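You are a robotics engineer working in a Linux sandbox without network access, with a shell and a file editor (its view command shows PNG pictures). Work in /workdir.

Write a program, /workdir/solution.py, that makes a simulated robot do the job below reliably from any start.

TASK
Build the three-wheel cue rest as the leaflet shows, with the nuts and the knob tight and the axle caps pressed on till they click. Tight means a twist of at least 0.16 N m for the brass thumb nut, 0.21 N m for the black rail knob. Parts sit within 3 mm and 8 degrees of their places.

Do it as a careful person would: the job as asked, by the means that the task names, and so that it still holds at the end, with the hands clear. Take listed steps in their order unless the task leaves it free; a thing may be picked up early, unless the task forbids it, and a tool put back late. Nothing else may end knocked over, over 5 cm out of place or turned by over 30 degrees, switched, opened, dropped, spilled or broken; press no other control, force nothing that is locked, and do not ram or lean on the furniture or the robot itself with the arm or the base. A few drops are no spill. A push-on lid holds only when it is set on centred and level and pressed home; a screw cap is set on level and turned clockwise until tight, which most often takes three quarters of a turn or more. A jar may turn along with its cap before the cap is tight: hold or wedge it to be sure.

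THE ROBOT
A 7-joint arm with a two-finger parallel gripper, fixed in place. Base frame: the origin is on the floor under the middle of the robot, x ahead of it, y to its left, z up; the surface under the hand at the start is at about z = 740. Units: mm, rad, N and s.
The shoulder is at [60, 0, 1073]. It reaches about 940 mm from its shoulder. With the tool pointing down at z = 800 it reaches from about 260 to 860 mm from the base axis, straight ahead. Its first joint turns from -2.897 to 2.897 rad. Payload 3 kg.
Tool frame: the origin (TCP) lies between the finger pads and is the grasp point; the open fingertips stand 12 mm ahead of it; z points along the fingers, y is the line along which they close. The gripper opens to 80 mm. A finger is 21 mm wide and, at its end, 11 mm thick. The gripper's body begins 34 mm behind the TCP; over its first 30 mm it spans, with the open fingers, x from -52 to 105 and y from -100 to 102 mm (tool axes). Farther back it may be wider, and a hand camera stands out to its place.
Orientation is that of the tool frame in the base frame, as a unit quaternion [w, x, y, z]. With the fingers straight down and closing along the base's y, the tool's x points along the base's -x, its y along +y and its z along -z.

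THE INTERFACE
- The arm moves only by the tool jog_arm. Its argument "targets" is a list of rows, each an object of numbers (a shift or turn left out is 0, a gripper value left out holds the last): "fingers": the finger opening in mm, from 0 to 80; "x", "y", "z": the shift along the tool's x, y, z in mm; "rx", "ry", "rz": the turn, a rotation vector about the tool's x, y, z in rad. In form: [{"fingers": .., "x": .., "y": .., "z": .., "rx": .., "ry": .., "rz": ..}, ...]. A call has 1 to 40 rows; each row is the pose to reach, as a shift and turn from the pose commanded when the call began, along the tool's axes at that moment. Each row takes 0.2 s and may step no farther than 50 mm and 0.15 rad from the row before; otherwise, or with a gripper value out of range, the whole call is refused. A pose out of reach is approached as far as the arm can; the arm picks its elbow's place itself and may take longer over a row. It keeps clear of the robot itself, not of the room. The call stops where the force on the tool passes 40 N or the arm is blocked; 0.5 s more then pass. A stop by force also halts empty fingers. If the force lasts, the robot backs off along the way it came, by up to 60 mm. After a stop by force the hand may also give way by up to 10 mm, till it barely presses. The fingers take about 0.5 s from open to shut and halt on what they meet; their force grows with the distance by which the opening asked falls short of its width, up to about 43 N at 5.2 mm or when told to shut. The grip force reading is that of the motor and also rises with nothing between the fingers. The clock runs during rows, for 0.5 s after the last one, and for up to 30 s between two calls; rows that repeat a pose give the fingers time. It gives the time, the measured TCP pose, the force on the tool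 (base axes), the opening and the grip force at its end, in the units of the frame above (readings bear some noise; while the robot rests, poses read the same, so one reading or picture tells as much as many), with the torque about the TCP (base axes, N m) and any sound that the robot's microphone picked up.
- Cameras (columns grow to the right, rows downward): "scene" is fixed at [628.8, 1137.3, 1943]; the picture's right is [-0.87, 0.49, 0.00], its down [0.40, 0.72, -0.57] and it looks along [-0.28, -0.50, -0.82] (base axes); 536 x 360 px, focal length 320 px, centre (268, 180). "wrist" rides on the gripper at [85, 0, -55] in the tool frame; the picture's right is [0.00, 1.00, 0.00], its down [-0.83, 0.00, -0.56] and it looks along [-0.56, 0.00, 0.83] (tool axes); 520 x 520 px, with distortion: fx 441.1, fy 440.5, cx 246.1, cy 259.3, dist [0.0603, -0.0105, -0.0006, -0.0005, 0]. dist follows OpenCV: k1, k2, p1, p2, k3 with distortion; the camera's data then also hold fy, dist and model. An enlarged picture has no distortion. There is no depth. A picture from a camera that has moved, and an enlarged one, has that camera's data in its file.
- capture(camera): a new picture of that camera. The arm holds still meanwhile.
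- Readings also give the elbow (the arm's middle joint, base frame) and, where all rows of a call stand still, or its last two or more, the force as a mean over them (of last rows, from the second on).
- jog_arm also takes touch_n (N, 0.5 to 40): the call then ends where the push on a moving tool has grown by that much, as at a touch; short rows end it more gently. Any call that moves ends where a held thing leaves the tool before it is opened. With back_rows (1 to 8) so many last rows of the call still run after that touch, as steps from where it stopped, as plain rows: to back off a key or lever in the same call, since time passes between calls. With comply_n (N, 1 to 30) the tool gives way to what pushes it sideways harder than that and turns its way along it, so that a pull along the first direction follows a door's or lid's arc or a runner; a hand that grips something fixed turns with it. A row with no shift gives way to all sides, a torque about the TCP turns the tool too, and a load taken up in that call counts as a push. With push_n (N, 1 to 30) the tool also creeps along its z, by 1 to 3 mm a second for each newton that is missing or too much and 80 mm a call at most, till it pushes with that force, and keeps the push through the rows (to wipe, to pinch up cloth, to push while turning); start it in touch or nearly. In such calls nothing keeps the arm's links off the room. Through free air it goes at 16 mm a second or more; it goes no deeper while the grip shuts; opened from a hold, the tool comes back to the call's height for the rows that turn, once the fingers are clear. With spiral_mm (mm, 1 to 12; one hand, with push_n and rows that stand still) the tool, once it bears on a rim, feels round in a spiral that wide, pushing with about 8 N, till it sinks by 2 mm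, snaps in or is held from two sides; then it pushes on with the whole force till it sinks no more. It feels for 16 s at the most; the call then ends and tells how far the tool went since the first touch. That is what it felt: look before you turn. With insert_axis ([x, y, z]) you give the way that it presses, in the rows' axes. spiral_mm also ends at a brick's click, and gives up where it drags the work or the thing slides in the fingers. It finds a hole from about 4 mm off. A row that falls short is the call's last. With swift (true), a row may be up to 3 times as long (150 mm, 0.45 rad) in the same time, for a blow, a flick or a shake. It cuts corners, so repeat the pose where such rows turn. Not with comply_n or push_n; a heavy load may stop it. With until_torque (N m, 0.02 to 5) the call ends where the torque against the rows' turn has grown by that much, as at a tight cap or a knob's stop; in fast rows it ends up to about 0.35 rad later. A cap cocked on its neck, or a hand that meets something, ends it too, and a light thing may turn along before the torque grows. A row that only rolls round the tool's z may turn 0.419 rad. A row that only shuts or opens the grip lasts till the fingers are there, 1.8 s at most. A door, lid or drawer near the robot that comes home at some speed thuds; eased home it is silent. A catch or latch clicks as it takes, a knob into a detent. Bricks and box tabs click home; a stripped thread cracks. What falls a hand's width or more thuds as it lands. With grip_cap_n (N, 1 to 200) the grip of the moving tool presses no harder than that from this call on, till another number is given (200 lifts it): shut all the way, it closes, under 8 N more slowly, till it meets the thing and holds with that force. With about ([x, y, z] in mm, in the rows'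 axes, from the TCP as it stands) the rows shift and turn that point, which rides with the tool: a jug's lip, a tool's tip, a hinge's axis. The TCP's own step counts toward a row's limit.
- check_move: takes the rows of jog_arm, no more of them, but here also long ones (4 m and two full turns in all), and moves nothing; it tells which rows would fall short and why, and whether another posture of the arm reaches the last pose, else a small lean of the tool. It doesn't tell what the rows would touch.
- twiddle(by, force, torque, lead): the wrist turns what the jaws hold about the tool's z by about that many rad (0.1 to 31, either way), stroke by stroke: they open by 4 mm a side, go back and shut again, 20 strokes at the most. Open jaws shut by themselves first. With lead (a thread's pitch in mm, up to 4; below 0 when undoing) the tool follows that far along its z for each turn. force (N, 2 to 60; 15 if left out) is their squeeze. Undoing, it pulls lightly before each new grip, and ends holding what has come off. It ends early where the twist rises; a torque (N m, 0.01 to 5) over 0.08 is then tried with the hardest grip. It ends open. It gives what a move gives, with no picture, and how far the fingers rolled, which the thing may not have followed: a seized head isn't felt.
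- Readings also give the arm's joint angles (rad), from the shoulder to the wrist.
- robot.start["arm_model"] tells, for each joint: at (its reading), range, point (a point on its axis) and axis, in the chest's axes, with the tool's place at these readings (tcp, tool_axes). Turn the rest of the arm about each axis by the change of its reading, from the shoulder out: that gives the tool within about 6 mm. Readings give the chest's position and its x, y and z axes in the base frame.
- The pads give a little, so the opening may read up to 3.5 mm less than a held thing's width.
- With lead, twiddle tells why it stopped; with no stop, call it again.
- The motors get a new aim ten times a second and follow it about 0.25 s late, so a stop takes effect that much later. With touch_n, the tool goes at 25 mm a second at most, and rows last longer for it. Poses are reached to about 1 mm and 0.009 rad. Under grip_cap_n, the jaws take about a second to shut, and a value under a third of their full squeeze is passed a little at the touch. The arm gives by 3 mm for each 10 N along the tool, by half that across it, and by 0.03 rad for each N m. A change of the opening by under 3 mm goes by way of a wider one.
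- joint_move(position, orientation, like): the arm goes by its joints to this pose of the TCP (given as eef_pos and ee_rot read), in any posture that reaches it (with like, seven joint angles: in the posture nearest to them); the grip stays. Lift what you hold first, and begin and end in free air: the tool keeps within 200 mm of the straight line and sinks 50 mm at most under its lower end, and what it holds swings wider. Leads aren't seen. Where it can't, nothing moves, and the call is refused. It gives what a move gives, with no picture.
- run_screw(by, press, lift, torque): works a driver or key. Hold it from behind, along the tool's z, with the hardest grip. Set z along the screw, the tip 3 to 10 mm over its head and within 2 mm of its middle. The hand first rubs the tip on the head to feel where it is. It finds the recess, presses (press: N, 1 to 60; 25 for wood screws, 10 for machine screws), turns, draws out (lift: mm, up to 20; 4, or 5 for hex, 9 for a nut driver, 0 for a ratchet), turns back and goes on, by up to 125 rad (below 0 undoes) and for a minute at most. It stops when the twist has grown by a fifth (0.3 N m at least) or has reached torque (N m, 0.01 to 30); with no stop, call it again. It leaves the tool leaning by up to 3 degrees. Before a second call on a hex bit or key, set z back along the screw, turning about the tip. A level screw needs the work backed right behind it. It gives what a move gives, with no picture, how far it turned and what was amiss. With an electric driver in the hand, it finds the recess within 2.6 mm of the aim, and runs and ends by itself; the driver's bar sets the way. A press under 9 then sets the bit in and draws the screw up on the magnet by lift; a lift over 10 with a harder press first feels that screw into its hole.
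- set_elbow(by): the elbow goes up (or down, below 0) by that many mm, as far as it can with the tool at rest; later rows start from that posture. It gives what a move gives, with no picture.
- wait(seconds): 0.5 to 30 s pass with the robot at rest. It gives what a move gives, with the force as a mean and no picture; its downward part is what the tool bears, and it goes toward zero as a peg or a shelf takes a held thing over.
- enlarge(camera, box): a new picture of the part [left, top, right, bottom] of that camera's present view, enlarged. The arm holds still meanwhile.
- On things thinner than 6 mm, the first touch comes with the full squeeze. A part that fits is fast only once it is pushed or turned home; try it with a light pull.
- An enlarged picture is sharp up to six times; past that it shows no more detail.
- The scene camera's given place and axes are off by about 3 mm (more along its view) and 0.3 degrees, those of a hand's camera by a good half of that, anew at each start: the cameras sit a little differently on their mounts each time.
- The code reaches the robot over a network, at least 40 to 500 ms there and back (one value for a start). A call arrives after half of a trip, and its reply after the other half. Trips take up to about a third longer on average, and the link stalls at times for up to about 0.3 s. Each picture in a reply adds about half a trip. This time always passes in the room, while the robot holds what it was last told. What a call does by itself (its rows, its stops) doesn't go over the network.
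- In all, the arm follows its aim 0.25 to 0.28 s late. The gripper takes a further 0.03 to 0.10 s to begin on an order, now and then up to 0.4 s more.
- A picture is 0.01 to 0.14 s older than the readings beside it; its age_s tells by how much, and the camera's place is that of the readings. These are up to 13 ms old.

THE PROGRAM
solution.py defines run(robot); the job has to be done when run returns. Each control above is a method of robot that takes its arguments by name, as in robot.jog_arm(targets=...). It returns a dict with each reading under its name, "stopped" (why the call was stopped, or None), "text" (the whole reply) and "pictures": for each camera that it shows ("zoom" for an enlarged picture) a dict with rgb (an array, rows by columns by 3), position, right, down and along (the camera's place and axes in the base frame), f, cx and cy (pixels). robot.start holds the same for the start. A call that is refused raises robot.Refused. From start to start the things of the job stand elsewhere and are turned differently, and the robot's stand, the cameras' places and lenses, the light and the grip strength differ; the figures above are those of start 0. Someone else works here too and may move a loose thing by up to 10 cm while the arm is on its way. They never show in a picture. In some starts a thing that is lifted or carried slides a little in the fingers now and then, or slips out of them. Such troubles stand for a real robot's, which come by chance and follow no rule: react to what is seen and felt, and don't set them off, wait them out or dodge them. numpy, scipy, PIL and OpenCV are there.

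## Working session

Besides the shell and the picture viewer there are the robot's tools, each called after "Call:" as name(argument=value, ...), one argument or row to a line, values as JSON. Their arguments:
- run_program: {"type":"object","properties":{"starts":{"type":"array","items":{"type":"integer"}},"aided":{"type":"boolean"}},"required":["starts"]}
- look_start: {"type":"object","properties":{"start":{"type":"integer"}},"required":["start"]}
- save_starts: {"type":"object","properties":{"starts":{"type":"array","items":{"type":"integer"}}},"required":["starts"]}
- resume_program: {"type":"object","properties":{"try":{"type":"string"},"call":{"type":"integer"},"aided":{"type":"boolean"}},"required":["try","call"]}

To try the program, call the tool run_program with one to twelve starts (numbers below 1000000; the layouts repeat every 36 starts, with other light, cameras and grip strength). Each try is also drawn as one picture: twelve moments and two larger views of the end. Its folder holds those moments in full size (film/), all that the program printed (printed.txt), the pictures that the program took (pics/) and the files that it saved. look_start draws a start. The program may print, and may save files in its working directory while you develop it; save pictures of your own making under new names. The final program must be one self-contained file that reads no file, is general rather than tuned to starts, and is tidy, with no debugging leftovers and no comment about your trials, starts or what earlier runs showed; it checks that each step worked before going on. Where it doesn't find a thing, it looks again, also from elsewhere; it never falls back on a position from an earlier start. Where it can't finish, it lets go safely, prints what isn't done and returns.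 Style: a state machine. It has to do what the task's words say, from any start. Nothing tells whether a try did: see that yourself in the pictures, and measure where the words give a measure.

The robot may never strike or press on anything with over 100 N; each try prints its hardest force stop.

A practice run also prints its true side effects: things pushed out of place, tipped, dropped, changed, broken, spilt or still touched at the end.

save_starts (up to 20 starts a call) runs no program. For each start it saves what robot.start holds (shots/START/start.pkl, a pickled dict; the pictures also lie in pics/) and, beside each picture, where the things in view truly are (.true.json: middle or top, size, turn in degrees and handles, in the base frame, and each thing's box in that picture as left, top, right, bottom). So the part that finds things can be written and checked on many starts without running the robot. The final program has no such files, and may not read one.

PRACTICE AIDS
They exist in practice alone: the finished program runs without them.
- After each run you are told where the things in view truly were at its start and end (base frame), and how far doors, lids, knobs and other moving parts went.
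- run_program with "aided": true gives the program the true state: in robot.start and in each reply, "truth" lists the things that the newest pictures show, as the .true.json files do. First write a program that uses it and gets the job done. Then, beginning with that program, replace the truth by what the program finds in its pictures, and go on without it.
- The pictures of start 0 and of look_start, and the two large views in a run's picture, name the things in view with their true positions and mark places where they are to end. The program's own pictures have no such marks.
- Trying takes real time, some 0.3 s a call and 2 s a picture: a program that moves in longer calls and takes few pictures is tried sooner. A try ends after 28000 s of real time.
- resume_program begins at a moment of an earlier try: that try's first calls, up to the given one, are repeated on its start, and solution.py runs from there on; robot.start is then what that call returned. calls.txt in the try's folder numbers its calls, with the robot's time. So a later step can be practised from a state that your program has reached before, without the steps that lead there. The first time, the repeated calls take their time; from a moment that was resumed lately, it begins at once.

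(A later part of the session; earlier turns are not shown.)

```bash
cd /workdir && cat src/80_builder.py
```

```text
# ---------------------------------------------------------------- the job

SEEK_BEARINGS = (-0.8, -0.27, 0.27, 0.8, 1.25)
LOOK_ALIKES = {WASHER: (SPACER, CAP), SPACER: (WASHER, CAP), CAP: (WASHER, SPACER), WHEEL: (SPACER, WASHER),
               KNOB: (CAP,), BAR: (KNOB,)}
STROKE_START, STROKE, TWIST_START = 3.2, 4.9, 1.6
SEEN, WELL_SEEN, CERTAIN = 0.22, 0.3, 0.42      # by the share of a part's edges that is found
PATIENCE = 16                                   # the hitches that one step may have


class Hitch(Exception):
    """Something didn't go as it should."""


def expect(condition, trouble):
    if not condition:
        raise Hitch(trouble)


class Builder:
    """The job as a state machine: each state is a method that returns the next, or None at the end."""

    def __init__(self, robot):
        self.robot, self.arm = robot, Arm(robot)
        self.eyes = Eyes(robot, self.arm)
        self.steps, self.bench = leaflet_steps(), None
        self.step, self.part = self.steps[0], None
        self.held, self.width = None, 0.0       # the carried part's pose in the tool's frame, and its width
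        self.seating = None                     # its pose on the seat, and how far above that it is let go
        self.lost_at, self.searches = None, 0

    def work(self):
        state = self.find_frame
        while state:
            if self.step.hitches >= PATIENCE:
                state = self.give_up
            try:
                state = state()
            except (Hitch, self.robot.Refused) as hitch:
                print(f"{self.step.kind.name}: {hitch}")
                self.step.hitches += 1
                state = self.recover

    # ---- moving and looking

    def load(self):
        points = [finger_points(0, 80)]
        if self.held is not None:
            points.append(apply(self.held, self.step.kind.shape.surface[::7]))
        return np.vstack(points)

    def way_to(self, goal, *then):
        """A way over everything to the goal, from which the arm can go on to the further poses, or None."""
        if self.arm.is_twisted():
            self.arm.untwist()
        ways = islice(routes(self.bench.skyline, self.arm.aim, goal, self.load()), 3)
        return next((way for way in ways if self.arm.can_move(*way, *then)), None)

    def travel(self, *way):
        expect(self.arm.move(*way, rest=2), "the arm was stopped on its way")

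    def go(self, goal, *then):
        way = self.way_to(goal, *then)
        if way:
            self.travel(*way)
        return bool(way)

    def rise(self):
        """Straight up, till the hand and what it holds are above everything."""
        for _ in range(3):
            short = 6 - self.bench.skyline.room(apply(self.arm.aim, self.load()), 0)
            if short < 1 or self.arm.move(shifted(self.arm.aim, UP * short), rest=2):
                return
        raise Hitch("the hand doesn't come up")

    def take(self, tool):
        """Feels its way to the tool pose and grips. Gives the pose at which the fingers shut."""
        arm = self.arm
        if arm.move(tool, step=5, touch_n=5):
            arm.settle(tool, 0.8)
        reached = arm.pose
        expect(distance(reached, tool) < 2.5, "the fingers met something")
        arm.grip(self.width)
        expect(self.holds_on(), "the fingers missed the part")
        return reached

    def let_go(self):
        self.held = None
        self.arm.fingers(self.width + RELEASE)
        self.rise()
        self.arm.fingers(80)

    def visit(self, target, away, yaw, pitch=0.0, unlike=()):
        """Brings the camera to where it shows the target."""
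        bench = self.bench
        found = stations(bench.relief(but=self.part), bench.skyline, self.eyes, target, away, yaw, pitch, unlike)
        expect(any(self.go(T) for T in islice(found, 10)), "there is no place to look from")

    def hidden(self, but=None, frame=True):
        """A test for what the fingers, the carried part and the things on the frame hide."""
        things = self.bench.fitted(but) + [(FRAME, self.bench.frame)] * frame
        if self.held is not None:
            things.append((self.step.kind.shape, self.arm.pose @ self.held))
        return behind(things)

    def holds_on(self):
        return self.width - 4 < self.arm.opening < self.width + 3

    def look_in_hand(self):
        kind, hidden = self.step.kind, behind([])
        view = self.eyes.close_up(apply(self.arm.pose, self.held[:3, 3]), kind.shape.radius + 10)
        self.held = in_hand(kind, view, self.held, hidden)
        seen = agreement(kind.shape, view.tool @ self.held, [view], hidden)[0]
        expect(self.holds_on() and seen > SEEN, "the part isn't in the hand as it should be")

    def look_at_seat(self):
        """Measures the frame, which has some play, and the arm under the seat anew. Gives the close view."""
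        bench, step, kind = self.bench, self.step, self.step.kind
        middle = bench.seat(step)[:3, 3] + UP * kind.rise / 2
        views = [self.eyes.whole(), self.eyes.close_up(middle, kind.shape.radius + 20)]
        bench.frame = refit(FRAME, bench.frame, middle, views, self.hidden(frame=False))
        if step.base:
            T = refit(ARM.shape, bench.frame @ step.base.fitted, middle, views, self.hidden(but=step.base))
            step.base.fitted = inverse(bench.frame) @ T
        return views[1]

    def look_on_peg(self, views):
        """Measures the step's part on its peg. Gives its shift from the seat, or None if it isn't seen."""
        step, seat, hidden = self.step, self.bench.seat(self.step), self.hidden(but=self.step)
        T = on_peg(step.kind, views, seat, hidden)
        if sorted(agreement(step.kind.shape, T, views, hidden))[-2:][0] < WELL_SEEN:
            return None
        step.fitted = inverse(self.bench.frame) @ T
        return difference(seat, T)

    # ---- states: finding things

    def find_frame(self):
        arm, eyes = self.arm, self.eyes
        here = bearing(arm.pose[:3, 3] - SHOULDER)
        for angle in sorted(SEEK_BEARINGS, key=lambda angle: abs(angle - here)):
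            target = SHOULDER * [1, 1, 0] + heading(angle) * (590 + 40 * (self.step.hitches % 3)) + UP * PLATE
            if arm.is_twisted():
                arm.untwist()
            arm.move(eyes.station(target, 500, angle, 0.12), rest=2)
            middle = grey_ring(eyes.whole())
            if middle is not None:
                arm.move(eyes.station(middle, 370, bearing(middle - SHOULDER), 0.2), rest=2)
                frame = frame_near(eyes.close_up(middle, 160), middle)
                if frame is not None:
                    self.bench = Bench(frame, self.steps)
                    return self.survey
        raise Hitch("the frame isn't to be seen")

    def overview(self, yaw):
        views = []
        for y in (-300, 0, 300):
            self.visit(apply(self.bench.board, [15, y, 0]), 470, yaw, 0.25)
            views += self.eyes.quarters()
        return views

    def survey(self):
        """Calibrates the camera on the frame, and charts the board, the leaflet and the parts."""
        bench, eyes = self.bench, self.eyes
        wide, near, middle = self.overview(0.0), [], apply(bench.frame, [10, 0, 0])
        for yaw in (2.9, 1.2, -1.3):
            self.visit(middle, 290, yaw, 0.1, near)
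            near.append(eyes.close_up(middle, 130))
        for spoke, yaw in zip(SPOKES, (-0.8, 0.8, 2.4)):
            self.visit(apply(bench.frame, 70 * heading(spoke)), 150, yaw)
            near.append(eyes.whole())
        eyes.refine_mount()
        bench.frame = calibrate(eyes.mount, FRAME, bench.frame, near + wide,
                                np.repeat(narrowing(4, 0.2), 2), level(bench.frame))
        expect(agreement(FRAME, bench.frame, near, reach=0.25).min() > SEEN, "the frame doesn't look as it should")
        board = bench.frame @ inverse(FRAME_ON_BOARD)
        board = fit(SLAB, board, wide, narrowing(3, 0.3), prior=level(board))
        bench.lay_out(board, Chart(wide, board, [], (140, -400), (300, 400)).leaflet())
        bench.notice(wide)
        bench.charted = True
        return self.choose

    def choose(self):
        """Takes up the leaflet's next step, and the likeliest part for it."""
        self.step = next((step for step in self.steps if not step.done), self.step)
        kind = self.step.kind
        if self.step.done:
            return self.finish
        if self.step.fitted is not None:
            return self.check
        parts = [part for part in self.bench.loose if part.failures < 3
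                 and (part.votes[kind] or not part.known and part.kind in LOOK_ALIKES.get(kind, ()))]
        if not parts or self.lost_at is not None:
            return self.search
        self.part = min(parts, key=lambda part: part.failures - 1.5 * min(part.votes[kind], 0.8) - 3 * part.guessed
                        + (part.kind is not kind) + distance(part.pose, self.arm.pose) / 2000)
        return self.inspect

    def search(self):
        """Looks again: round the place where a part went missing, or else all over the table."""
        bench, place, self.lost_at = self.bench, self.lost_at, None
        if place is not None:
            place = np.r_[place[:2], BOARD]
            for yaw in (0.0, 2.0):
                self.visit(place, 300, yaw, 0.25)
                bench.notice([self.eyes.whole()], place)
            return self.comb if np.linalg.norm(place - bench.frame[:3, 3]) < 220 else self.choose
        self.searches += 1
        self.step.hitches += 1
        bench.notice(self.overview((0.0, 1.2, 2.8, -1.2)[self.searches % 4]))
        for part in bench.loose:
            part.failures, part.known = min(part.failures, 2), False
        return self.choose if self.searches % 2 else self.comb

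    def comb(self):
        """Goes over the frame, patch by patch, for the outline of a part that may have fallen onto it."""
        bench, kind, guesses = self.bench, self.step.kind, []
        middle, count = bench.frame @ pose(None, (10, 0, 8)), 2 if kind.long else 4
        self.visit(middle[:3, 3], 380, 0.7 * (self.step.hitches % 4), 0.45)
        bench.frame = refit(FRAME, bench.frame, middle[:3, 3], [self.eyes.close_up(middle[:3, 3], 130)],
                            self.hidden(frame=False))
        span = 124 / count
        ticks = (2 * np.arange(count) + 1 - count) * span
        for place in middle[:3, 3] + grid(ticks, ticks, [0]):
            view = blank(self.eyes.close_up(place, span + kind.shape.radius + 4), bench.built())
            T = guess(kind, view, place, span + 1)
            guesses.append(Part(kind, T, agreement(kind.shape, T, [view], reach=0.3)[0], guessed=True))
        guesses.sort(key=lambda part: -part.votes[kind])
        bench.loose += [part for part in guesses[:3] if part.votes[kind] > SEEN]
        return self.choose

    def inspect(self):
        """Measures the chosen part from two sides, or from three if it is hard to make out."""
        bench, part, views = self.bench, self.part, []
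        part.views, wanted = [], {step.kind for step in self.steps if step.fitted is None}
        for yaw in np.array([-0.5, 1.1, 2.7]) + 0.9 * part.failures:
            self.visit(part.pose[:3, 3], 180, yaw, 0.0, views)
            bench.notice([self.eyes.whole()], part.pose[:3, 3])
            if part not in bench.loose:
                return self.choose
            size = max(part.kind.shape.radius, self.step.kind.shape.radius)
            views.append(blank(self.eyes.close_up(part.pose[:3, 3], size + 16), bench.built()))
            if len(views) > 1:
                kinds = {self.step.kind, *part.votes, *LOOK_ALIKES.get(part.kind, ())}
                kinds |= {kind for kind in wanted if len(views) > 2 and not kind.long}
                kind, T, score = identify(kinds & wanted, views, part.pose, self.hidden())
                if not SEEN < score < CERTAIN:
                    break
        if score < WELL_SEEN:
            part.failures += 1
            if part.guessed:
                bench.loose.remove(part)
            return self.choose
        bench.measured(part, kind, T, views)
        return self.pick if kind is self.step.kind else self.choose

    # ---- states: handling a part

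    def pick(self):
        arm, part, kind = self.arm, self.part, self.step.kind
        for grasp in islice(Planner(self.bench, self.step, part).grasps(), 12):
            if way := self.way_to(shifted(grasp.tool, -50 * grasp.approach), grasp.tool):
                break
        else:
            return self.drag
        part.failures += 1
        arm.fingers(grasp.opening)
        self.travel(*way)
        view, hidden = self.eyes.close_up(part.pose[:3, 3], kind.shape.radius + 8), self.hidden()
        unmoved = anchor(part.pose, np.eye(3), [0.4] * 3 + [0.03] * 3)
        T = fit(kind.shape, part.pose, [view], narrowing(0.6), hidden, unmoved)
        expect(agreement(kind.shape, T, [view], hidden)[0] > 0.7 * SEEN, "the part isn't where it was")
        part.tried.append(grasp.tool[:3, :3])
        self.width = grasp.width
        held = inverse(self.take(grasp.tool)) @ part.pose
        held[1, 3] = grasp.held[1, 3]
        expect(arm.move(shifted(arm.aim, -12 * grasp.approach), step=4, rest=0, touch_n=12), "the part doesn't come up")
        self.held = kind.upright(held, -UP)
        self.bench.loose.remove(part)
        self.travel(shifted(arm.aim, -25 * grasp.approach))
        self.look_in_hand()
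        return self.carry

    def drag(self):
        """Draws a part that the fingers can't get round to a handier place, under the shut fingertips."""
        arm, part = self.arm, self.part
        for poses in islice(Planner(self.bench, self.step, part).drags(), 10):
            if way := self.way_to(shifted(poses[0], UP * 20), poses[0], poses[-1]):
                break
        else:
            part.failures += 1
            raise Hitch("the fingers can't get at the part")
        arm.fingers(0)
        self.travel(*way)
        arm.move(shifted(poses[0], UP * -4), step=2.5, touch_n=3)
        start = arm.pose
        arm.follow([shifted(start, (P - poses[0])[:3, 3]) for P in poses[:1] * 3 + poses + poses[-1:]], push_n=6)
        part.pose, part.views = shifted(part.pose, (arm.pose - start)[:3, 3] * [1, 1, 0]), []
        self.rise()
        arm.fingers(80)
        self.step.hitches += 1
        return self.inspect

    def carry(self):
        """Takes the part to above its peg, if it can be mounted as it is held."""
        planner = Planner(self.bench, self.step, None)
        if planner.is_square(self.held, self.width):
            for seat, gap in islice(planner.seatings(self.held, self.width), 8):
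                S = seat @ inverse(self.held)
                if self.go(shifted(S, UP * (self.step.kind.rise + 14)), S):
                    self.seating = inverse(self.bench.seat(self.step)) @ seat, gap
                    return self.insert
        return self.lay_down

    def lay_down(self):
        """Sets the part down, as upright as may be, where it is easy to take."""
        arm, part = self.arm, self.part
        layings = Planner(self.bench, self.step, None).layings(self.held, self.width, arm.pose[:3, 3])
        expect(any(self.go(shifted(L, UP * 20), L) for L in islice(layings, 10)), "there is no place to set it down")
        arm.move(shifted(arm.aim, UP * -30), step=3, touch_n=3)
        part.pose, part.views, part.tried, part.failures = arm.pose @ self.held, [], [], 0
        self.bench.loose.append(part)
        self.let_go()
        self.step.hitches += 1
        return self.inspect

    def height(self):
        """How far the carried part is above its seat."""
        return (self.arm.pose @ self.held - self.bench.seat(self.step))[2, 3]

    def over_seat(self, height):
        return shifted(self.bench.seat(self.step) @ self.seating[0] @ inverse(self.held), UP * height)

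    def insert(self):
        """Lowers the part over its peg, till it stands on its seat, its thread or its catch."""
        arm, kind, gap = self.arm, self.step.kind, self.seating[1]
        stand = kind.thread.run if kind.thread else gap
        for attempt in range(3):
            arm.sounds.clear()
            self.look_at_seat()
            self.travel(self.over_seat(kind.rise + 4))
            self.look_in_hand()
            if lean_in_hand(self.held) > kind.lean + 0.05:
                return self.lay_down
            self.travel(self.over_seat(kind.rise + 2.5))
            arm.settle(self.over_seat(kind.rise + 2.5), 0.45)
            arm.move(shifted(arm.aim, UP * ((gap + 1 if gap else -1) - kind.rise - 2.5)), step=2.5, touch_n=4)
            if kind is CAP:
                self.step.fast = self.press()
            elif self.height() > stand + 2.5:
                arm.move(shifted(arm.aim, UP * (stand - self.height())), step=2.5, touch_n=9)
                if attempt and self.height() > kind.rise - 2:
                    arm.send([{"z": 0}] * 5, push_n=5, spiral_mm=3)
            expect(self.holds_on(), "the part has left the hand")
            if self.step.fast if kind is CAP else self.height() < kind.rise - 2:
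                self.step.fitted = inverse(self.bench.frame) @ arm.pose @ self.held
                if kind.thread:
                    self.held = None
                    return self.screw
                self.let_go()
                return self.check
            self.travel(shifted(arm.aim, UP * (kind.rise + 14 - self.height())))
        raise Hitch("the part doesn't go onto its peg")

    def press(self):
        """Presses a cap home; true once it has clicked."""
        arm = self.arm
        for force in (5, 8, 12):
            if not arm.sounds or self.height() > 1.5:
                arm.send([{"z": 0}] * 8, push_n=force)
        return self.height() < 1.5 and arm.sounds[-1:] in (["snap"], ["click"])

    def wind_back(self, yaw):
        """Opens, and turns the upright hand round the nut or knob to this yaw."""
        arm, step = self.arm, self.step
        arm.fingers(self.width + RELEASE)
        if slant(-arm.aim[:3, 2]) > 0.03:
            self.travel(self.round_nut(posture(arm.aim)[0]))
        arm.roll(posture(arm.aim)[0] - yaw)

    def round_nut(self, yaw):
        hold, middle = self.step.kind.holds[0], self.bench.seat(self.step)[:3, 3]
        middle[2] = apply(self.bench.frame @ self.step.fitted, hold.middle)[2] + FINGER_TIP - hold.depth
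        return pose(tool_axes(yaw + bearing(middle - SHOULDER)), middle)

    def grip_nut(self):
        arm = self.arm
        expect(arm.move(self.round_nut(posture(arm.aim)[0]), step=4, touch_n=8), "the fingers met something")
        arm.grip(self.width)
        expect(self.holds_on(), "the fingers missed the part")

    def screw(self):
        """Runs a nut or knob down its stud, stroke by stroke, till it bears on its seat."""
        arm, step, thread = self.arm, self.step, self.step.kind.thread
        bears = False
        for stroke in range(20):
            self.wind_back(STROKE_START)
            if bears or stroke % 3 == 0:
                off = self.look_on_peg([self.look_at_seat()])
                expect(off is not None, "it isn't on its stud")
                if bears and off[2] < 0.8:
                    return self.tighten
            self.grip_nut()
            height = (self.bench.frame @ step.fitted - self.bench.seat(step))[2, 3]
            if height > thread.run - 1.2:
                arm.send([{"z": 0}] * 4, push_n=5)
            yaw = posture(arm.pose)[0]
            arm.roll(STROKE, lead=thread.pitch, until_torque=0.08)
            bears = "torque" in arm.stop
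            sunk = thread.pitch * (yaw - posture(arm.pose)[0]) / (2 * np.pi)
            step.fitted = shifted(step.fitted, -UP * min(sunk, height))
        raise Hitch("it doesn't run down its stud")

    def tighten(self):
        """Twists it till it has stood more than the twist asked for, twice in one grip."""
        for torque in self.step.kind.thread.torques:
            self.wind_back(TWIST_START)
            self.look_at_seat()
            self.grip_nut()
            if self.arm.twist(1.3, torque) and self.arm.twist(0.9, torque):
                self.step.fast = True
                self.let_go()
                return self.check
        raise Hitch("it doesn't get tight")

    def check(self):
        """Looks from two or three sides whether the step's part sits in its place, and sees to it if it doesn't."""
        bench, step, views = self.bench, self.step, []
        for more in (0.0, 1.5, -1.5):
            self.visit(bench.seat(step)[:3, 3], 160, np.clip(posture(self.arm.aim)[0], -0.5, 2.0) + more, 0.0, views)
            views.append(self.look_at_seat())
            off = self.look_on_peg(views) if len(views) > 1 else None
            if off is not None and np.linalg.norm(off[:3]) < 1.6 and np.linalg.norm(off[3:]) < 0.08 and step.fast:
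                step.done = True
                for earlier in step.disturbs:
                    earlier.done = False
                return self.choose
        self.step.hitches += 1
        if off is not None and step.kind.thread:
            return self.take_nut
        if off is not None and step.kind is ARM and off[2] < 1.5:
            return self.centre
        for later in self.steps[self.steps.index(step):]:
            later.done = False
        fitted, step.fitted, step.fast = step.fitted, None, step.kind.rests
        if off is None:
            self.lost_at = bench.seat(step)[:3, 3]
            return self.search
        self.part = Part(step.kind, bench.frame @ fitted)
        bench.loose.append(self.part)
        bench.measured(self.part, step.kind, self.part.pose, views)
        return self.pick

    def take_nut(self):
        """Goes back to a nut or knob that is on its stud."""
        self.width = self.step.kind.holds[0].width
        self.arm.fingers(self.width + RELEASE)
        expect(self.go(shifted(self.round_nut(EASY_YAW), UP * 25)), "it is out of reach")
        self.grip_nut()
        return self.screw

    def centre(self):
        """Slides an arm along its slot, till the stud is in the middle."""
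        arm, hold, T = self.arm, ARM.holds[0], self.bench.frame @ self.step.fitted
        place, self.width = apply(T, hold.middle) + UP * (FINGER_TIP - hold.depth), hold.width
        tools = sorted((pose(tool_axes(bearing(T[:3, 0]) + end), place) for end in (0, np.pi)), key=wrist_turn)
        arm.fingers(self.width + RELEASE)
        expect(any(self.go(shifted(G, UP * 35), G) for G in tools), "it is out of reach")
        self.take(shifted(arm.aim, UP * -35))
        arm.settle(shifted(arm.pose, (self.bench.seat(self.step) - T)[:3, 3] * [1, 1, 0]), 0.6)
        self.let_go()
        return self.check

    # ---- states: ending and mending

    def recover(self):
        """Gets the hand free and empty after a hitch."""
        arm = self.arm
        if self.bench is None or not self.bench.charted:
            return self.find_frame
        arm.wait()
        if self.held is not None and self.holds_on():
            self.rise()
            return self.lay_down
        dropped = self.held is not None
        self.width = min(arm.opening, 80 - RELEASE)
        self.let_go()
        if dropped:
            self.lost_at = arm.pose[:3, 3]
            if np.linalg.norm((self.lost_at - self.bench.seat(self.step)[:3, 3])[:2]) < 45:
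                return self.check
        if self.step.hitches > 2:
            arm.untwist()
        return self.choose

    def give_up(self):
        """Lets go safely and tells what isn't done."""
        left = Counter(step.kind.name for step in self.steps if not step.done)
        print("Not done:", ", ".join(f"{count} x {name}" for name, count in left.items()))
        try:
            if self.held is not None and self.holds_on():
                self.lay_down()
            elif self.bench:
                self.width = min(self.arm.opening, 80 - RELEASE)
                self.let_go()
        except (Hitch, self.robot.Refused) as hitch:
            print("The hand isn't clear:", hitch)

    def finish(self):
        """Takes the hand well away from the finished cue rest."""
        self.visit(self.bench.frame[:3, 3], 330, 0.0)
        print("The cue rest is built.")


def run(robot):
    Builder(robot).work()
```

Call:
run_program(
  starts=[56,57,58,59,60,61,123,113,111,78,81,76],
  aided=true,
)

```text
start 56: the program ran to its end; ended at 2020 s after 1290 calls; force stops 0; side effects: none; picture: runs/024_start56/film.png
truly, at the start (base frame, mm): blue slide arm middle [516.0, 598.0, 765.0], turned -63.0 degrees; wide steel washer middle [495.0, 400.0, 758.0], turned -90.0 degrees; blue slide arm middle [573.0, 449.0, 766.0], turned -171.0 degrees; wide steel washer middle [555.0, 400.0, 758.0], turned -90.0 degrees; blue slide arm middle [611.0, 532.0, 766.0], turned -66.0 degrees; wide steel washer middle [615.0, 400.0, 758.0], turned -90.0 degrees; rail clamp bar middle [709.0, 390.0, 754.0], turned -2.0 degrees; brass thumb nut middle [715.0, 98.0, 756.0], turned 172.0 degrees; brass thumb nut middle [731.0, 318.0, 751.0], turned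 116.0 degrees; black axle cap middle [519.0, 57.0, 754.0], turned -88.0 degrees; black rail knob middle [659.0, 88.0, 758.0], turned 125.0 degrees
truly, at the end (base frame, mm): blue slide arm middle [593.0, 187.0, 778.0], turned -59.0 degrees; wide steel washer middle [604.0, 168.0, 772.0], turned -119.0 degrees; orange rest wheel middle [533.0, 236.0, 784.0], turned 171.0 degrees; blue slide arm middle [504.0, 236.0, 778.0], turned -179.0 degrees; wide steel washer middle [603.0, 306.0, 772.0], turned -104.0 degrees; orange rest wheel middle [578.0, 212.0, 784.0], turned 7.0 degrees; blue slide arm middle [592.0, 287.0, 778.0], turned 61.0 degrees; orange rest wheel middle [577.0, 261.0, 784.0], turned -74.0 degrees; rail clamp bar middle [674.0, 237.0, 780.0], turned 91.0 degrees; brass thumb nut middle [603.0, 306.0, 780.0], turned -59.0 degrees; black axle cap middle [577.0, 262.0, 795.0], turned 100.0 degrees; brass thumb nut middle [484.0, 235.0, 780.0], turned -157.0 degrees; black axle cap middle [578.0, 212.0, 795.0], turned 80.0 degrees; brass thumb nut middle [605.0, 167.0, 780.0], turned -135.0 degrees; black axle cap middle [533.0, 236.0, 795.0], turned -58.0 degrees; black rail knob middle [675.0, 238.0, 794.0], turned 104.0 degrees
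The cue rest is built.

start 57: the program ran to its end; ended at 1956 s after 1201 calls; force stops 0; side effects: none; picture: runs/024_start57/film.png
truly, at the start (base frame, mm): blue slide arm middle [187.0, 651.0, 766.0], turned -42.0 degrees; orange rest wheel middle [424.0, 172.0, 754.0], turned -9.0 degrees; blue slide arm middle [60.0, 504.0, 766.0], turned 130.0 degrees; white nylon spacer middle [449.0, 111.0, 753.0], turned -49.0 degrees; orange rest wheel middle [619.0, 245.0, 752.0], turned 50.0 degrees; blue slide arm middle [376.0, 592.0, 764.0], turned 159.0 degrees; orange rest wheel middle [517.0, 73.0, 745.0], turned 88.0 degrees; rail clamp bar middle [62.0, 693.0, 753.0], turned -165.0 degrees; black axle cap middle [372.0, 321.0, 754.0], turned -116.0 degrees; black axle cap middle [566.0, 261.0, 754.0], turned -61.0 degrees; brass thumb nut middle [455.0, 239.0, 756.0], turned 147.0 degrees; black axle cap middle [482.0, 127.0, 754.0], turned -63.0 degrees; black rail knob middle [664.0, 387.0, 749.0], turned 156.0 degrees
truly, at the end (base frame, mm): blue slide arm middle [353.0, 409.0, 778.0], turned -17.0 degrees; wide steel washer middle [373.0, 403.0, 772.0], turned -76.0 degrees; orange rest wheel middle [275.0, 405.0, 784.0], turned 34.0 degrees; blue slide arm middle [283.0, 481.0, 778.0], turned 103.0 degrees; wide steel washer middle [278.0, 503.0, 772.0], turned -61.0 degrees; orange rest wheel middle [325.0, 417.0, 784.0], turned 16.0 degrees; blue slide arm middle [255.0, 385.0, 778.0], turned -136.0 degrees; orange rest wheel middle [290.0, 453.0, 784.0], turned 146.0 degrees; rail clamp bar middle [378.0, 501.0, 780.0], turned 134.0 degrees; brass thumb nut middle [239.0, 370.0, 780.0], turned -27.0 degrees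; black axle cap middle [276.0, 405.0, 795.0], turned -103.0 degrees; brass thumb nut middle [374.0, 402.0, 780.0], turned 39.0 degrees; black axle cap middle [290.0, 453.0, 795.0], turned -18.0 degrees; brass thumb nut middle [278.0, 503.0, 780.0], turned 160.0 degrees; black axle cap middle [325.0, 417.0, 795.0], turned -4.0 degrees; black rail knob middle [377.0, 502.0, 794.0], turned 163.0 degrees
The cue rest is built.

start 58: the program ran to its end; ended at 2412 s after 1240 calls; force stops 0; side effects: none; picture: runs/024_start58/film.png
truly, at the start (base frame, mm): blue slide arm middle [50.0, 675.0, 766.0], turned 129.0 degrees; wide steel washer middle [138.0, 562.0, 758.0], turned -45.0 degrees; white nylon spacer middle [187.0, 396.0, 744.0], turned 102.0 degrees; orange rest wheel middle [525.0, 406.0, 754.0], turned -59.0 degrees; blue slide arm middle [88.0, 579.0, 766.0], turned 57.0 degrees; wide steel washer middle [180.0, 605.0, 758.0], turned -45.0 degrees; white nylon spacer middle [381.0, 218.0, 744.0], turned -14.0 degrees; orange rest wheel middle [419.0, 610.0, 752.0], turned 37.0 degrees; blue slide arm middle [151.0, 818.0, 766.0], turned 45.0 degrees; wide steel washer middle [223.0, 647.0, 758.0], turned -45.0 degrees; white nylon spacer middle [366.0, 327.0, 753.0], turned -170.0 degrees; orange rest wheel middle [559.0, 177.0, 745.0], turned 77.0 degrees; rail clamp bar middle [229.0, 788.0, 754.0], turned 32.0 degrees; brass thumb nut middle [631.0, 239.0, 748.0], turned 106.0 degrees; black axle cap middle [399.0, 288.0, 754.0], turned -148.0 degrees; brass thumb nut middle [640.0, 395.0, 751.0], turned 46.0 degrees
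truly, at the end (base frame, mm): blue slide arm middle [286.0, 553.0, 778.0], turned 106.0 degrees; wide steel washer middle [280.0, 573.0, 772.0], turned -45.0 degrees; orange rest wheel middle [280.0, 476.0, 784.0], turned -45.0 degrees; blue slide arm middle [259.0, 455.0, 778.0], turned -135.0 degrees; orange rest wheel middle [329.0, 488.0, 784.0], turned 151.0 degrees; blue slide arm middle [357.0, 481.0, 778.0], turned -15.0 degrees; wide steel washer middle [378.0, 475.0, 772.0], turned -60.0 degrees; orange rest wheel middle [294.0, 525.0, 784.0], turned 123.0 degrees; rail clamp bar middle [379.0, 575.0, 780.0], turned -45.0 degrees; brass thumb nut middle [243.0, 440.0, 780.0], turned 136.0 degrees; black axle cap middle [294.0, 525.0, 795.0], turned -72.0 degrees; brass thumb nut middle [377.0, 475.0, 780.0], turned 59.0 degrees; black axle cap middle [280.0, 476.0, 795.0], turned -143.0 degrees; brass thumb nut middle [280.0, 573.0, 780.0], turned -113.0 degrees; black axle cap middle [329.0, 488.0, 795.0], turned 136.0 degrees; black rail knob middle [379.0, 574.0, 794.0], turned -37.0 degrees
thumb nut: the arm was stopped on its way
The cue rest is built.

start 59: the program ran to its end; ended at 2104 s after 1332 calls; force stops 0; side effects: none; picture: runs/024_start59/film.png
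truly, at the start (base frame, mm): blue slide arm middle [512.0, 453.0, 766.0], turned 27.0 degrees; orange rest wheel middle [468.0, -161.0, 745.0], turned -179.0 degrees; blue slide arm middle [464.0, 580.0, 766.0], turned -171.0 degrees; white nylon spacer middle [686.0, -104.0, 753.0], turned -100.0 degrees; blue slide arm middle [674.0, 541.0, 766.0], turned -150.0 degrees; white nylon spacer middle [639.0, -152.0, 744.0], turned 161.0 degrees; orange rest wheel middle [688.0, -47.0, 754.0], turned -123.0 degrees; rail clamp bar middle [733.0, 337.0, 751.0], turned 98.0 degrees; brass thumb nut middle [578.0, 49.0, 756.0], turned -42.0 degrees; black axle cap middle [414.0, 23.0, 745.0], turned 98.0 degrees; brass thumb nut middle [446.0, -60.0, 756.0], turned 96.0 degrees; black axle cap middle [749.0, 110.0, 745.0], turned -129.0 degrees; black axle cap middle [754.0, 192.0, 745.0], turned -58.0 degrees; black rail knob middle [631.0, 30.0, 758.0], turned -114.0 degrees; cue rest frame middle [576.0, 240.0, 773.0], turned -90.0 degrees; cue rest board middle [583.0, 240.0, 750.0], turned -90.0 degrees
truly, at the end (base frame, mm): blue slide arm middle [504.0, 235.0, 778.0], turned -179.0 degrees; wide steel washer middle [601.0, 305.0, 772.0], turned -104.0 degrees; orange rest wheel middle [577.0, 262.0, 784.0], turned -88.0 degrees; blue slide arm middle [591.0, 287.0, 778.0], turned 61.0 degrees; orange rest wheel middle [578.0, 210.0, 784.0], turned 53.0 degrees; blue slide arm middle [593.0, 186.0, 778.0], turned -59.0 degrees; wide steel washer middle [603.0, 168.0, 772.0], turned -105.0 degrees; orange rest wheel middle [533.0, 236.0, 784.0], turned -92.0 degrees; rail clamp bar middle [674.0, 238.0, 780.0], turned 91.0 degrees; brass thumb nut middle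 [483.0, 235.0, 780.0], turned -10.0 degrees; black axle cap middle [578.0, 210.0, 795.0], turned -16.0 degrees; brass thumb nut middle [602.0, 306.0, 780.0], turned 127.0 degrees; black axle cap middle [577.0, 262.0, 795.0], turned -73.0 degrees; brass thumb nut middle [604.0, 167.0, 780.0], turned -104.0 degrees; black axle cap middle [533.0, 236.0, 795.0], turned 150.0 degrees; black rail knob middle [674.0, 238.0, 794.0], turned -118.0 degrees
The cue rest is built.

start 60: the program ran to its end; ended at 2023 s after 1275 calls; force stops 0; side effects: none; picture: runs/024_start60/film.png
truly, at the start (base frame, mm): blue slide arm middle [599.0, 481.0, 766.0], turned -103.0 degrees; wide steel washer middle [595.0, 300.0, 758.0], turned -90.0 degrees; white nylon spacer middle [531.0, 189.0, 747.0], turned 94.0 degrees; orange rest wheel middle [522.0, -140.0, 745.0], turned -115.0 degrees; blue slide arm middle [543.0, 381.0, 766.0], turned -160.0 degrees; wide steel washer middle [655.0, 300.0, 758.0], turned -90.0 degrees; orange rest wheel middle [621.0, -310.0, 745.0], turned -83.0 degrees; blue slide arm middle [689.0, 488.0, 766.0], turned 136.0 degrees; wide steel washer middle [715.0, 300.0, 758.0], turned -90.0 degrees; orange rest wheel middle [576.0, -33.0, 754.0], turned -60.0 degrees; rail clamp bar middle [837.0, 418.0, 752.0], turned -40.0 degrees; brass thumb nut middle [549.0, -257.0, 748.0], turned -98.0 degrees; brass thumb nut middle [518.0, 69.0, 748.0], turned -97.0 degrees; brass thumb nut middle [808.0, 309.0, 756.0], turned -142.0 degrees; black rail knob middle [767.0, -207.0, 758.0], turned -49.0 degrees
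truly, at the end (base frame, mm): blue slide arm middle [689.0, 187.0, 778.0], turned 60.0 degrees; wide steel washer middle [700.0, 206.0, 772.0], turned -105.0 degrees; orange rest wheel middle [631.0, 137.0, 784.0], turned -55.0 degrees; blue slide arm middle [602.0, 137.0, 778.0], turned -180.0 degrees; orange rest wheel middle [675.0, 162.0, 784.0], turned -37.0 degrees; blue slide arm middle [690.0, 87.0, 778.0], turned -60.0 degrees; wide steel washer middle [700.0, 69.0, 772.0], turned -120.0 degrees; orange rest wheel middle [675.0, 112.0, 784.0], turned -44.0 degrees; rail clamp bar middle [770.0, 137.0, 780.0], turned -90.0 degrees; brass thumb nut middle [700.0, 68.0, 780.0], turned -82.0 degrees; black axle cap middle [675.0, 112.0, 795.0], turned 158.0 degrees; brass thumb nut middle [580.0, 137.0, 780.0], turned -66.0 degrees; black axle cap middle [631.0, 137.0, 795.0], turned 98.0 degrees; brass thumb nut middle [700.0, 207.0, 780.0], turned -138.0 degrees; black axle cap middle [675.0, 162.0, 795.0], turned -144.0 degrees; black rail knob middle [771.0, 137.0, 794.0], turned -40.0 degrees
The cue rest is built.

start 61: the program ran to its end; ended at 1910 s after 1228 calls; force stops 0; side effects: none; picture: runs/024_start61/film.png
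truly, at the start (base frame, mm): blue slide arm middle [163.0, 734.0, 766.0], turned -50.0 degrees; orange rest wheel middle [623.0, 176.0, 745.0], turned 110.0 degrees; blue slide arm middle [22.0, 539.0, 766.0], turned 147.0 degrees; orange rest wheel middle [509.0, 300.0, 754.0], turned -136.0 degrees; blue slide arm middle [388.0, 561.0, 766.0], turned 130.0 degrees; white nylon spacer middle [483.0, 180.0, 753.0], turned 139.0 degrees; orange rest wheel middle [441.0, 358.0, 754.0], turned 78.0 degrees; rail clamp bar middle [265.0, 620.0, 754.0], turned 168.0 degrees; brass thumb nut middle [629.0, 377.0, 748.0], turned 38.0 degrees; black axle cap middle [353.0, 155.0, 745.0], turned -106.0 degrees; brass thumb nut middle [614.0, 284.0, 756.0], turned -37.0 degrees; black axle cap middle [536.0, 255.0, 754.0], turned 12.0 degrees; brass thumb nut middle [695.0, 287.0, 748.0], turned -168.0 degrees; black axle cap middle [527.0, 90.0, 745.0], turned 45.0 degrees; black rail knob middle [563.0, 407.0, 753.0], turned -135.0 degrees; cue rest frame middle [308.0, 435.0, 773.0], turned -45.0 degrees
truly, at the end (base frame, mm): blue slide arm middle [358.0, 410.0, 778.0], turned -14.0 degrees; orange rest wheel middle [329.0, 417.0, 784.0], turned 155.0 degrees; blue slide arm middle [286.0, 481.0, 778.0], turned 105.0 degrees; wide steel washer middle [280.0, 502.0, 772.0], turned -60.0 degrees; orange rest wheel middle [294.0, 452.0, 784.0], turned -106.0 degrees; blue slide arm middle [261.0, 383.0, 778.0], turned -134.0 degrees; wide steel washer middle [379.0, 404.0, 772.0], turned -75.0 degrees; orange rest wheel middle [281.0, 404.0, 784.0], turned 93.0 degrees; rail clamp bar middle [380.0, 503.0, 780.0], turned 135.0 degrees; brass thumb nut middle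 [245.0, 368.0, 780.0], turned 38.0 degrees; black axle cap middle [281.0, 404.0, 795.0], turned -45.0 degrees; brass thumb nut middle [281.0, 502.0, 780.0], turned -26.0 degrees; black axle cap middle [293.0, 453.0, 795.0], turned 57.0 degrees; brass thumb nut middle [379.0, 404.0, 780.0], turned -138.0 degrees; black axle cap middle [330.0, 417.0, 795.0], turned -15.0 degrees; black rail knob middle [380.0, 503.0, 794.0], turned -123.0 degrees
spacer: the part isn't where it was
rail knob: the arm was stopped on its way
The cue rest is built.

start 123: the program ran to its end; ended at 2461 s after 1329 calls; force stops 0; side effects: none; picture: runs/024_start123/film.png
truly, at the start (base frame, mm): blue slide arm middle [0.0, 659.0, 766.0], turned -43.0 degrees; white nylon spacer middle [561.0, 403.0, 744.0], turned -105.0 degrees; orange rest wheel middle [514.0, 373.0, 754.0], turned 170.0 degrees; blue slide arm middle [90.0, 574.0, 766.0], turned -125.0 degrees; white nylon spacer middle [319.0, 301.0, 753.0], turned -20.0 degrees; orange rest wheel middle [527.0, 436.0, 750.0], turned 24.0 degrees; blue slide arm middle [114.0, 765.0, 766.0], turned 141.0 degrees; rail clamp bar middle [205.0, 778.0, 751.0], turned 86.0 degrees; brass thumb nut middle [559.0, 310.0, 756.0], turned 31.0 degrees; black axle cap middle [484.0, 404.0, 754.0], turned 68.0 degrees; brass thumb nut middle [447.0, 276.0, 756.0], turned 26.0 degrees; black rail knob middle [554.0, 221.0, 756.0], turned 40.0 degrees; cue rest frame middle [273.0, 471.0, 773.0], turned -45.0 degrees; cue rest board middle [278.0, 476.0, 750.0], turned -45.0 degrees; cue rest leaflet middle [541.0, 635.0, 873.0], turned -51.0 degrees
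truly, at the end (base frame, mm): blue slide arm middle [252.0, 516.0, 778.0], turned 107.0 degrees; wide steel washer middle [245.0, 536.0, 772.0], turned -60.0 degrees; orange rest wheel middle [260.0, 487.0, 784.0], turned -174.0 degrees; blue slide arm middle [225.0, 418.0, 778.0], turned -135.0 degrees; orange rest wheel middle [245.0, 439.0, 784.0], turned 111.0 degrees; blue slide arm middle [323.0, 445.0, 778.0], turned -15.0 degrees; wide steel washer middle [344.0, 440.0, 772.0], turned -60.0 degrees; orange rest wheel middle [295.0, 452.0, 784.0], turned -55.0 degrees; rail clamp bar middle [344.0, 539.0, 780.0], turned 135.0 degrees; brass thumb nut middle [344.0, 440.0, 780.0], turned 46.0 degrees; black axle cap middle [260.0, 488.0, 795.0], turned 81.0 degrees; brass thumb nut middle [246.0, 537.0, 780.0], turned 91.0 degrees; black axle cap middle [246.0, 439.0, 795.0], turned 102.0 degrees; brass thumb nut middle [210.0, 403.0, 780.0], turned 57.0 degrees; black axle cap middle [295.0, 452.0, 795.0], turned 43.0 degrees; black rail knob middle [345.0, 539.0, 794.0], turned 168.0 degrees
wheel: the arm was stopped on its way
axle cap: the arm was stopped on its way
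The cue rest is built.

start 113: the program ran to its end; ended at 2242 s after 1277 calls; force stops 0; side effects: none; picture: runs/024_start113/film.png
truly, at the start (base frame, mm): blue slide arm middle [87.0, 675.0, 766.0], turned -9.0 degrees; white nylon spacer middle [567.0, 341.0, 753.0], turned -107.0 degrees; orange rest wheel middle [642.0, 410.0, 754.0], turned -113.0 degrees; blue slide arm middle [113.0, 835.0, 760.0], turned 38.0 degrees; orange rest wheel middle [450.0, 241.0, 752.0], turned 136.0 degrees; blue slide arm middle [288.0, 800.0, 766.0], turned 118.0 degrees; white nylon spacer middle [686.0, 378.0, 744.0], turned 147.0 degrees; orange rest wheel middle [412.0, 351.0, 754.0], turned 178.0 degrees; rail clamp bar middle [218.0, 791.0, 754.0], turned -56.0 degrees; brass thumb nut middle [682.0, 490.0, 748.0], turned 18.0 degrees; black axle cap middle [539.0, 199.0, 747.0], turned -21.0 degrees; brass thumb nut middle [577.0, 447.0, 756.0], turned 140.0 degrees; black axle cap middle [493.0, 192.0, 745.0], turned 118.0 degrees; cue rest frame middle [343.0, 541.0, 773.0], turned -45.0 degrees
truly, at the end (base frame, mm): blue slide arm middle [321.0, 586.0, 778.0], turned 105.0 degrees; orange rest wheel middle [315.0, 510.0, 784.0], turned -82.0 degrees; blue slide arm middle [392.0, 515.0, 778.0], turned -14.0 degrees; wide steel washer middle [314.0, 607.0, 772.0], turned -60.0 degrees; orange rest wheel middle [328.0, 559.0, 784.0], turned -167.0 degrees; blue slide arm middle [294.0, 489.0, 778.0], turned -135.0 degrees; wide steel washer middle [412.0, 510.0, 772.0], turned -60.0 degrees; orange rest wheel middle [364.0, 522.0, 784.0], turned -166.0 degrees; rail clamp bar middle [414.0, 608.0, 780.0], turned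 -45.0 degrees; brass thumb nut middle [315.0, 607.0, 780.0], turned 18.0 degrees; black axle cap middle [364.0, 522.0, 795.0], turned 72.0 degrees; brass thumb nut middle [413.0, 510.0, 780.0], turned 79.0 degrees; black axle cap middle [315.0, 510.0, 795.0], turned 58.0 degrees; brass thumb nut middle [279.0, 473.0, 780.0], turned 140.0 degrees; black axle cap middle [328.0, 558.0, 795.0], turned 149.0 degrees; black rail knob middle [414.0, 609.0, 794.0], turned 41.0 degrees
The cue rest is built.

start 111: the program ran to its end; ended at 1819 s after 1209 calls; force stops 0; side effects: none; picture: runs/024_start111/film.png
truly, at the start (base frame, mm): blue slide arm middle [156.0, 794.0, 765.0], turned 140.0 degrees; white nylon spacer middle [556.0, 127.0, 744.0], turned 107.0 degrees; orange rest wheel middle [498.0, 215.0, 754.0], turned 27.0 degrees; blue slide arm middle [155.0, 721.0, 766.0], turned 142.0 degrees; white nylon spacer middle [634.0, 170.0, 744.0], turned 134.0 degrees; orange rest wheel middle [688.0, 220.0, 745.0], turned 158.0 degrees; blue slide arm middle [275.0, 686.0, 766.0], turned -127.0 degrees; white nylon spacer middle [433.0, 343.0, 753.0], turned 15.0 degrees; rail clamp bar middle [161.0, 537.0, 754.0], turned 113.0 degrees; brass thumb nut middle [676.0, 372.0, 756.0], turned -7.0 degrees; black axle cap middle [710.0, 309.0, 745.0], turned -53.0 degrees; brass thumb nut middle [353.0, 309.0, 748.0], turned -151.0 degrees; black axle cap middle [491.0, 410.0, 754.0], turned -85.0 degrees; brass thumb nut middle [408.0, 292.0, 756.0], turned 108.0 degrees; black axle cap middle [564.0, 395.0, 754.0], turned -120.0 degrees; black rail knob middle [619.0, 412.0, 758.0], turned -10.0 degrees
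truly, at the end (base frame, mm): blue slide arm middle [428.0, 481.0, 778.0], turned -16.0 degrees; wide steel washer middle [448.0, 476.0, 772.0], turned -75.0 degrees; orange rest wheel middle [400.0, 489.0, 784.0], turned 53.0 degrees; blue slide arm middle [356.0, 554.0, 778.0], turned 104.0 degrees; wide steel washer middle [351.0, 574.0, 772.0], turned -61.0 degrees; orange rest wheel middle [364.0, 526.0, 784.0], turned -159.0 degrees; blue slide arm middle [328.0, 455.0, 778.0], turned -135.0 degrees; orange rest wheel middle [349.0, 476.0, 784.0], turned -143.0 degrees; rail clamp bar middle [450.0, 575.0, 780.0], turned 135.0 degrees; brass thumb nut middle [448.0, 475.0, 780.0], turned -6.0 degrees; black axle cap middle [400.0, 489.0, 795.0], turned -84.0 degrees; brass thumb nut middle [313.0, 441.0, 780.0], turned -107.0 degrees; black axle cap middle [349.0, 476.0, 795.0], turned -70.0 degrees; brass thumb nut middle [351.0, 574.0, 780.0], turned 109.0 degrees; black axle cap middle [363.0, 526.0, 795.0], turned -75.0 degrees; black rail knob middle [450.0, 574.0, 794.0], turned -1.0 degrees
wheel: the part isn't where it was
The cue rest is built.

start 78: the program ran to its end; ended at 2232 s after 1217 calls; force stops 0; side effects: none; picture: runs/024_start78/film.png
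truly, at the start (base frame, mm): blue slide arm middle [210.0, 630.0, 766.0], turned 104.0 degrees; white nylon spacer middle [748.0, 348.0, 753.0], turned 8.0 degrees; orange rest wheel middle [569.0, 421.0, 754.0], turned -99.0 degrees; blue slide arm middle [311.0, 769.0, 766.0], turned 161.0 degrees; white nylon spacer middle [337.0, 384.0, 744.0], turned -174.0 degrees; orange rest wheel middle [680.0, 447.0, 754.0], turned -105.0 degrees; blue slide arm middle [155.0, 723.0, 764.0], turned -164.0 degrees; white nylon spacer middle [609.0, 228.0, 753.0], turned -15.0 degrees; orange rest wheel middle [491.0, 309.0, 754.0], turned 158.0 degrees; rail clamp bar middle [412.0, 773.0, 745.0], turned 130.0 degrees; brass thumb nut middle [701.0, 198.0, 748.0], turned 54.0 degrees; black axle cap middle [662.0, 137.0, 745.0], turned -171.0 degrees; brass thumb nut middle [542.0, 238.0, 756.0], turned 20.0 degrees; black axle cap middle [653.0, 548.0, 745.0], turned 13.0 degrees; brass thumb nut middle [600.0, 355.0, 756.0], turned 150.0 degrees; black axle cap middle [733.0, 281.0, 745.0], turned -67.0 degrees
truly, at the end (base frame, mm): blue slide arm middle [401.0, 453.0, 778.0], turned -134.0 degrees; white nylon spacer middle [470.0, 487.0, 775.0], turned 25.0 degrees; orange rest wheel middle [570.0, 422.0, 754.0], turned -88.0 degrees; blue slide arm middle [426.0, 552.0, 778.0], turned 105.0 degrees; wide steel washer middle [386.0, 437.0, 772.0], turned -45.0 degrees; blue slide arm middle [498.0, 480.0, 778.0], turned -14.0 degrees; wide steel washer middle [519.0, 475.0, 772.0], turned -60.0 degrees; rail clamp bar middle [412.0, 773.0, 745.0], turned 130.0 degrees; brass thumb nut middle [519.0, 474.0, 780.0], turned 69.0 degrees; brass thumb nut middle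 [385.0, 438.0, 780.0], turned 165.0 degrees; black rail knob middle [618.0, 477.0, 758.0], turned 83.0 degrees; cue rest frame middle [452.0, 505.0, 773.0], turned -45.0 degrees; cue rest board middle [455.0, 511.0, 750.0], turned -45.0 degrees; cue rest leaflet middle [654.0, 732.0, 873.0], turned -42.0 degrees
slide arm: the arm was stopped on its way
wheel: the arm was stopped on its way
wheel: the fingers can't get at the part
wheel: the fingers can't get at the part
wheel: the fingers can't get at the part
wheel: the fingers can't get at the part
wheel: the fingers can't get at the part
wheel: the fingers can't get at the part
wheel: the fingers can't get at the part
wheel: the fingers can't get at the part
wheel: the fingers can't get at the part
wheel: the fingers can't get at the part
wheel: the fingers can't get at the part
wheel: the fingers can't get at the part
wheel: the fingers can't get at the part
wheel: the fingers can't get at the part
wheel: the fingers can't get at the part
Not done: 1 x wheel, 3 x axle cap, 1 x clamp bar, 1 x rail knob

start 81: the program ran to its end; ended at 2469 s after 1208 calls; force stops 0; side effects: none; picture: runs/024_start81/film.png
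truly, at the start (base frame, mm): blue slide arm middle [60.0, 744.0, 766.0], turned 43.0 degrees; wide steel washer middle [173.0, 598.0, 758.0], turned -45.0 degrees; white nylon spacer middle [675.0, 437.0, 747.0], turned 42.0 degrees; orange rest wheel middle [559.0, 448.0, 754.0], turned -113.0 degrees; blue slide arm middle [148.0, 649.0, 766.0], turned -147.0 degrees; white nylon spacer middle [590.0, 486.0, 753.0], turned -61.0 degrees; orange rest wheel middle [549.0, 341.0, 754.0], turned -121.0 degrees; blue slide arm middle [198.0, 822.0, 766.0], turned 72.0 degrees; white nylon spacer middle [216.0, 435.0, 744.0], turned -5.0 degrees; orange rest wheel middle [655.0, 237.0, 745.0], turned 34.0 degrees; rail clamp bar middle [134.0, 715.0, 754.0], turned -122.0 degrees; brass thumb nut middle [596.0, 366.0, 756.0], turned 55.0 degrees; black axle cap middle [339.0, 347.0, 745.0], turned -4.0 degrees; brass thumb nut middle [499.0, 234.0, 756.0], turned 75.0 degrees; black axle cap middle [646.0, 336.0, 745.0], turned 15.0 degrees; brass thumb nut middle [390.0, 346.0, 756.0], turned -47.0 degrees
truly, at the end (base frame, mm): blue slide arm middle [322.0, 587.0, 778.0], turned 106.0 degrees; wide steel washer middle [316.0, 608.0, 772.0], turned -59.0 degrees; orange rest wheel middle [316.0, 510.0, 784.0], turned -98.0 degrees; blue slide arm middle [295.0, 489.0, 778.0], turned -135.0 degrees; orange rest wheel middle [330.0, 560.0, 784.0], turned -91.0 degrees; blue slide arm middle [393.0, 516.0, 778.0], turned -15.0 degrees; wide steel washer middle [414.0, 510.0, 772.0], turned -60.0 degrees; orange rest wheel middle [365.0, 524.0, 784.0], turned 79.0 degrees; rail clamp bar middle [415.0, 610.0, 780.0], turned -45.0 degrees; brass thumb nut middle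 [414.0, 510.0, 780.0], turned 69.0 degrees; black axle cap middle [316.0, 510.0, 795.0], turned -140.0 degrees; brass thumb nut middle [316.0, 608.0, 780.0], turned 89.0 degrees; black axle cap middle [365.0, 523.0, 795.0], turned -16.0 degrees; brass thumb nut middle [280.0, 474.0, 780.0], turned -47.0 degrees; black axle cap middle [330.0, 559.0, 795.0], turned 9.0 degrees; black rail knob middle [415.0, 609.0, 794.0], turned -77.0 degrees
The cue rest is built.

start 76: the program ran to its end; ended at 2325 s after 1235 calls; force stops 0; side effects: none; picture: runs/024_start76/film.png
truly, at the start (base frame, mm): blue slide arm middle [421.0, 178.0, 757.0], turned 98.0 degrees; wide steel washer middle [495.0, 250.0, 758.0], turned -90.0 degrees; orange rest wheel middle [423.0, -140.0, 745.0], turned 109.0 degrees; blue slide arm middle [564.0, 427.0, 766.0], turned 78.0 degrees; wide steel washer middle [555.0, 250.0, 758.0], turned -90.0 degrees; orange rest wheel middle [436.0, -84.0, 751.0], turned -86.0 degrees; blue slide arm middle [503.0, 369.0, 766.0], turned -92.0 degrees; wide steel washer middle [615.0, 250.0, 758.0], turned -90.0 degrees; orange rest wheel middle [412.0, -10.0, 745.0], turned -55.0 degrees; rail clamp bar middle [447.0, 400.0, 754.0], turned 82.0 degrees; brass thumb nut middle [700.0, -189.0, 756.0], turned -174.0 degrees; brass thumb nut middle [652.0, -341.0, 748.0], turned 171.0 degrees; brass thumb nut middle [676.0, -290.0, 748.0], turned 148.0 degrees; black rail knob middle [593.0, -139.0, 758.0], turned -168.0 degrees
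truly, at the end (base frame, mm): blue slide arm middle [504.0, 87.0, 778.0], turned 180.0 degrees; wide steel washer middle [602.0, 18.0, 772.0], turned -120.0 degrees; orange rest wheel middle [533.0, 87.0, 784.0], turned 169.0 degrees; blue slide arm middle [592.0, 36.0, 778.0], turned -60.0 degrees; wide steel washer middle [602.0, 156.0, 772.0], turned -105.0 degrees; orange rest wheel middle [577.0, 112.0, 784.0], turned -28.0 degrees; blue slide arm middle [591.0, 138.0, 778.0], turned 60.0 degrees; orange rest wheel middle [578.0, 62.0, 784.0], turned -10.0 degrees; rail clamp bar middle [673.0, 87.0, 780.0], turned 90.0 degrees; brass thumb nut middle [482.0, 87.0, 780.0], turned -162.0 degrees; black axle cap middle [577.0, 112.0, 795.0], turned 136.0 degrees; brass thumb nut middle [602.0, 18.0, 780.0], turned -174.0 degrees; black axle cap middle [533.0, 87.0, 795.0], turned 99.0 degrees; brass thumb nut middle [602.0, 156.0, 780.0], turned 118.0 degrees; black axle cap middle [577.0, 62.0, 795.0], turned -111.0 degrees; black rail knob middle [673.0, 87.0, 794.0], turned -173.0 degrees
The cue rest is built.
```

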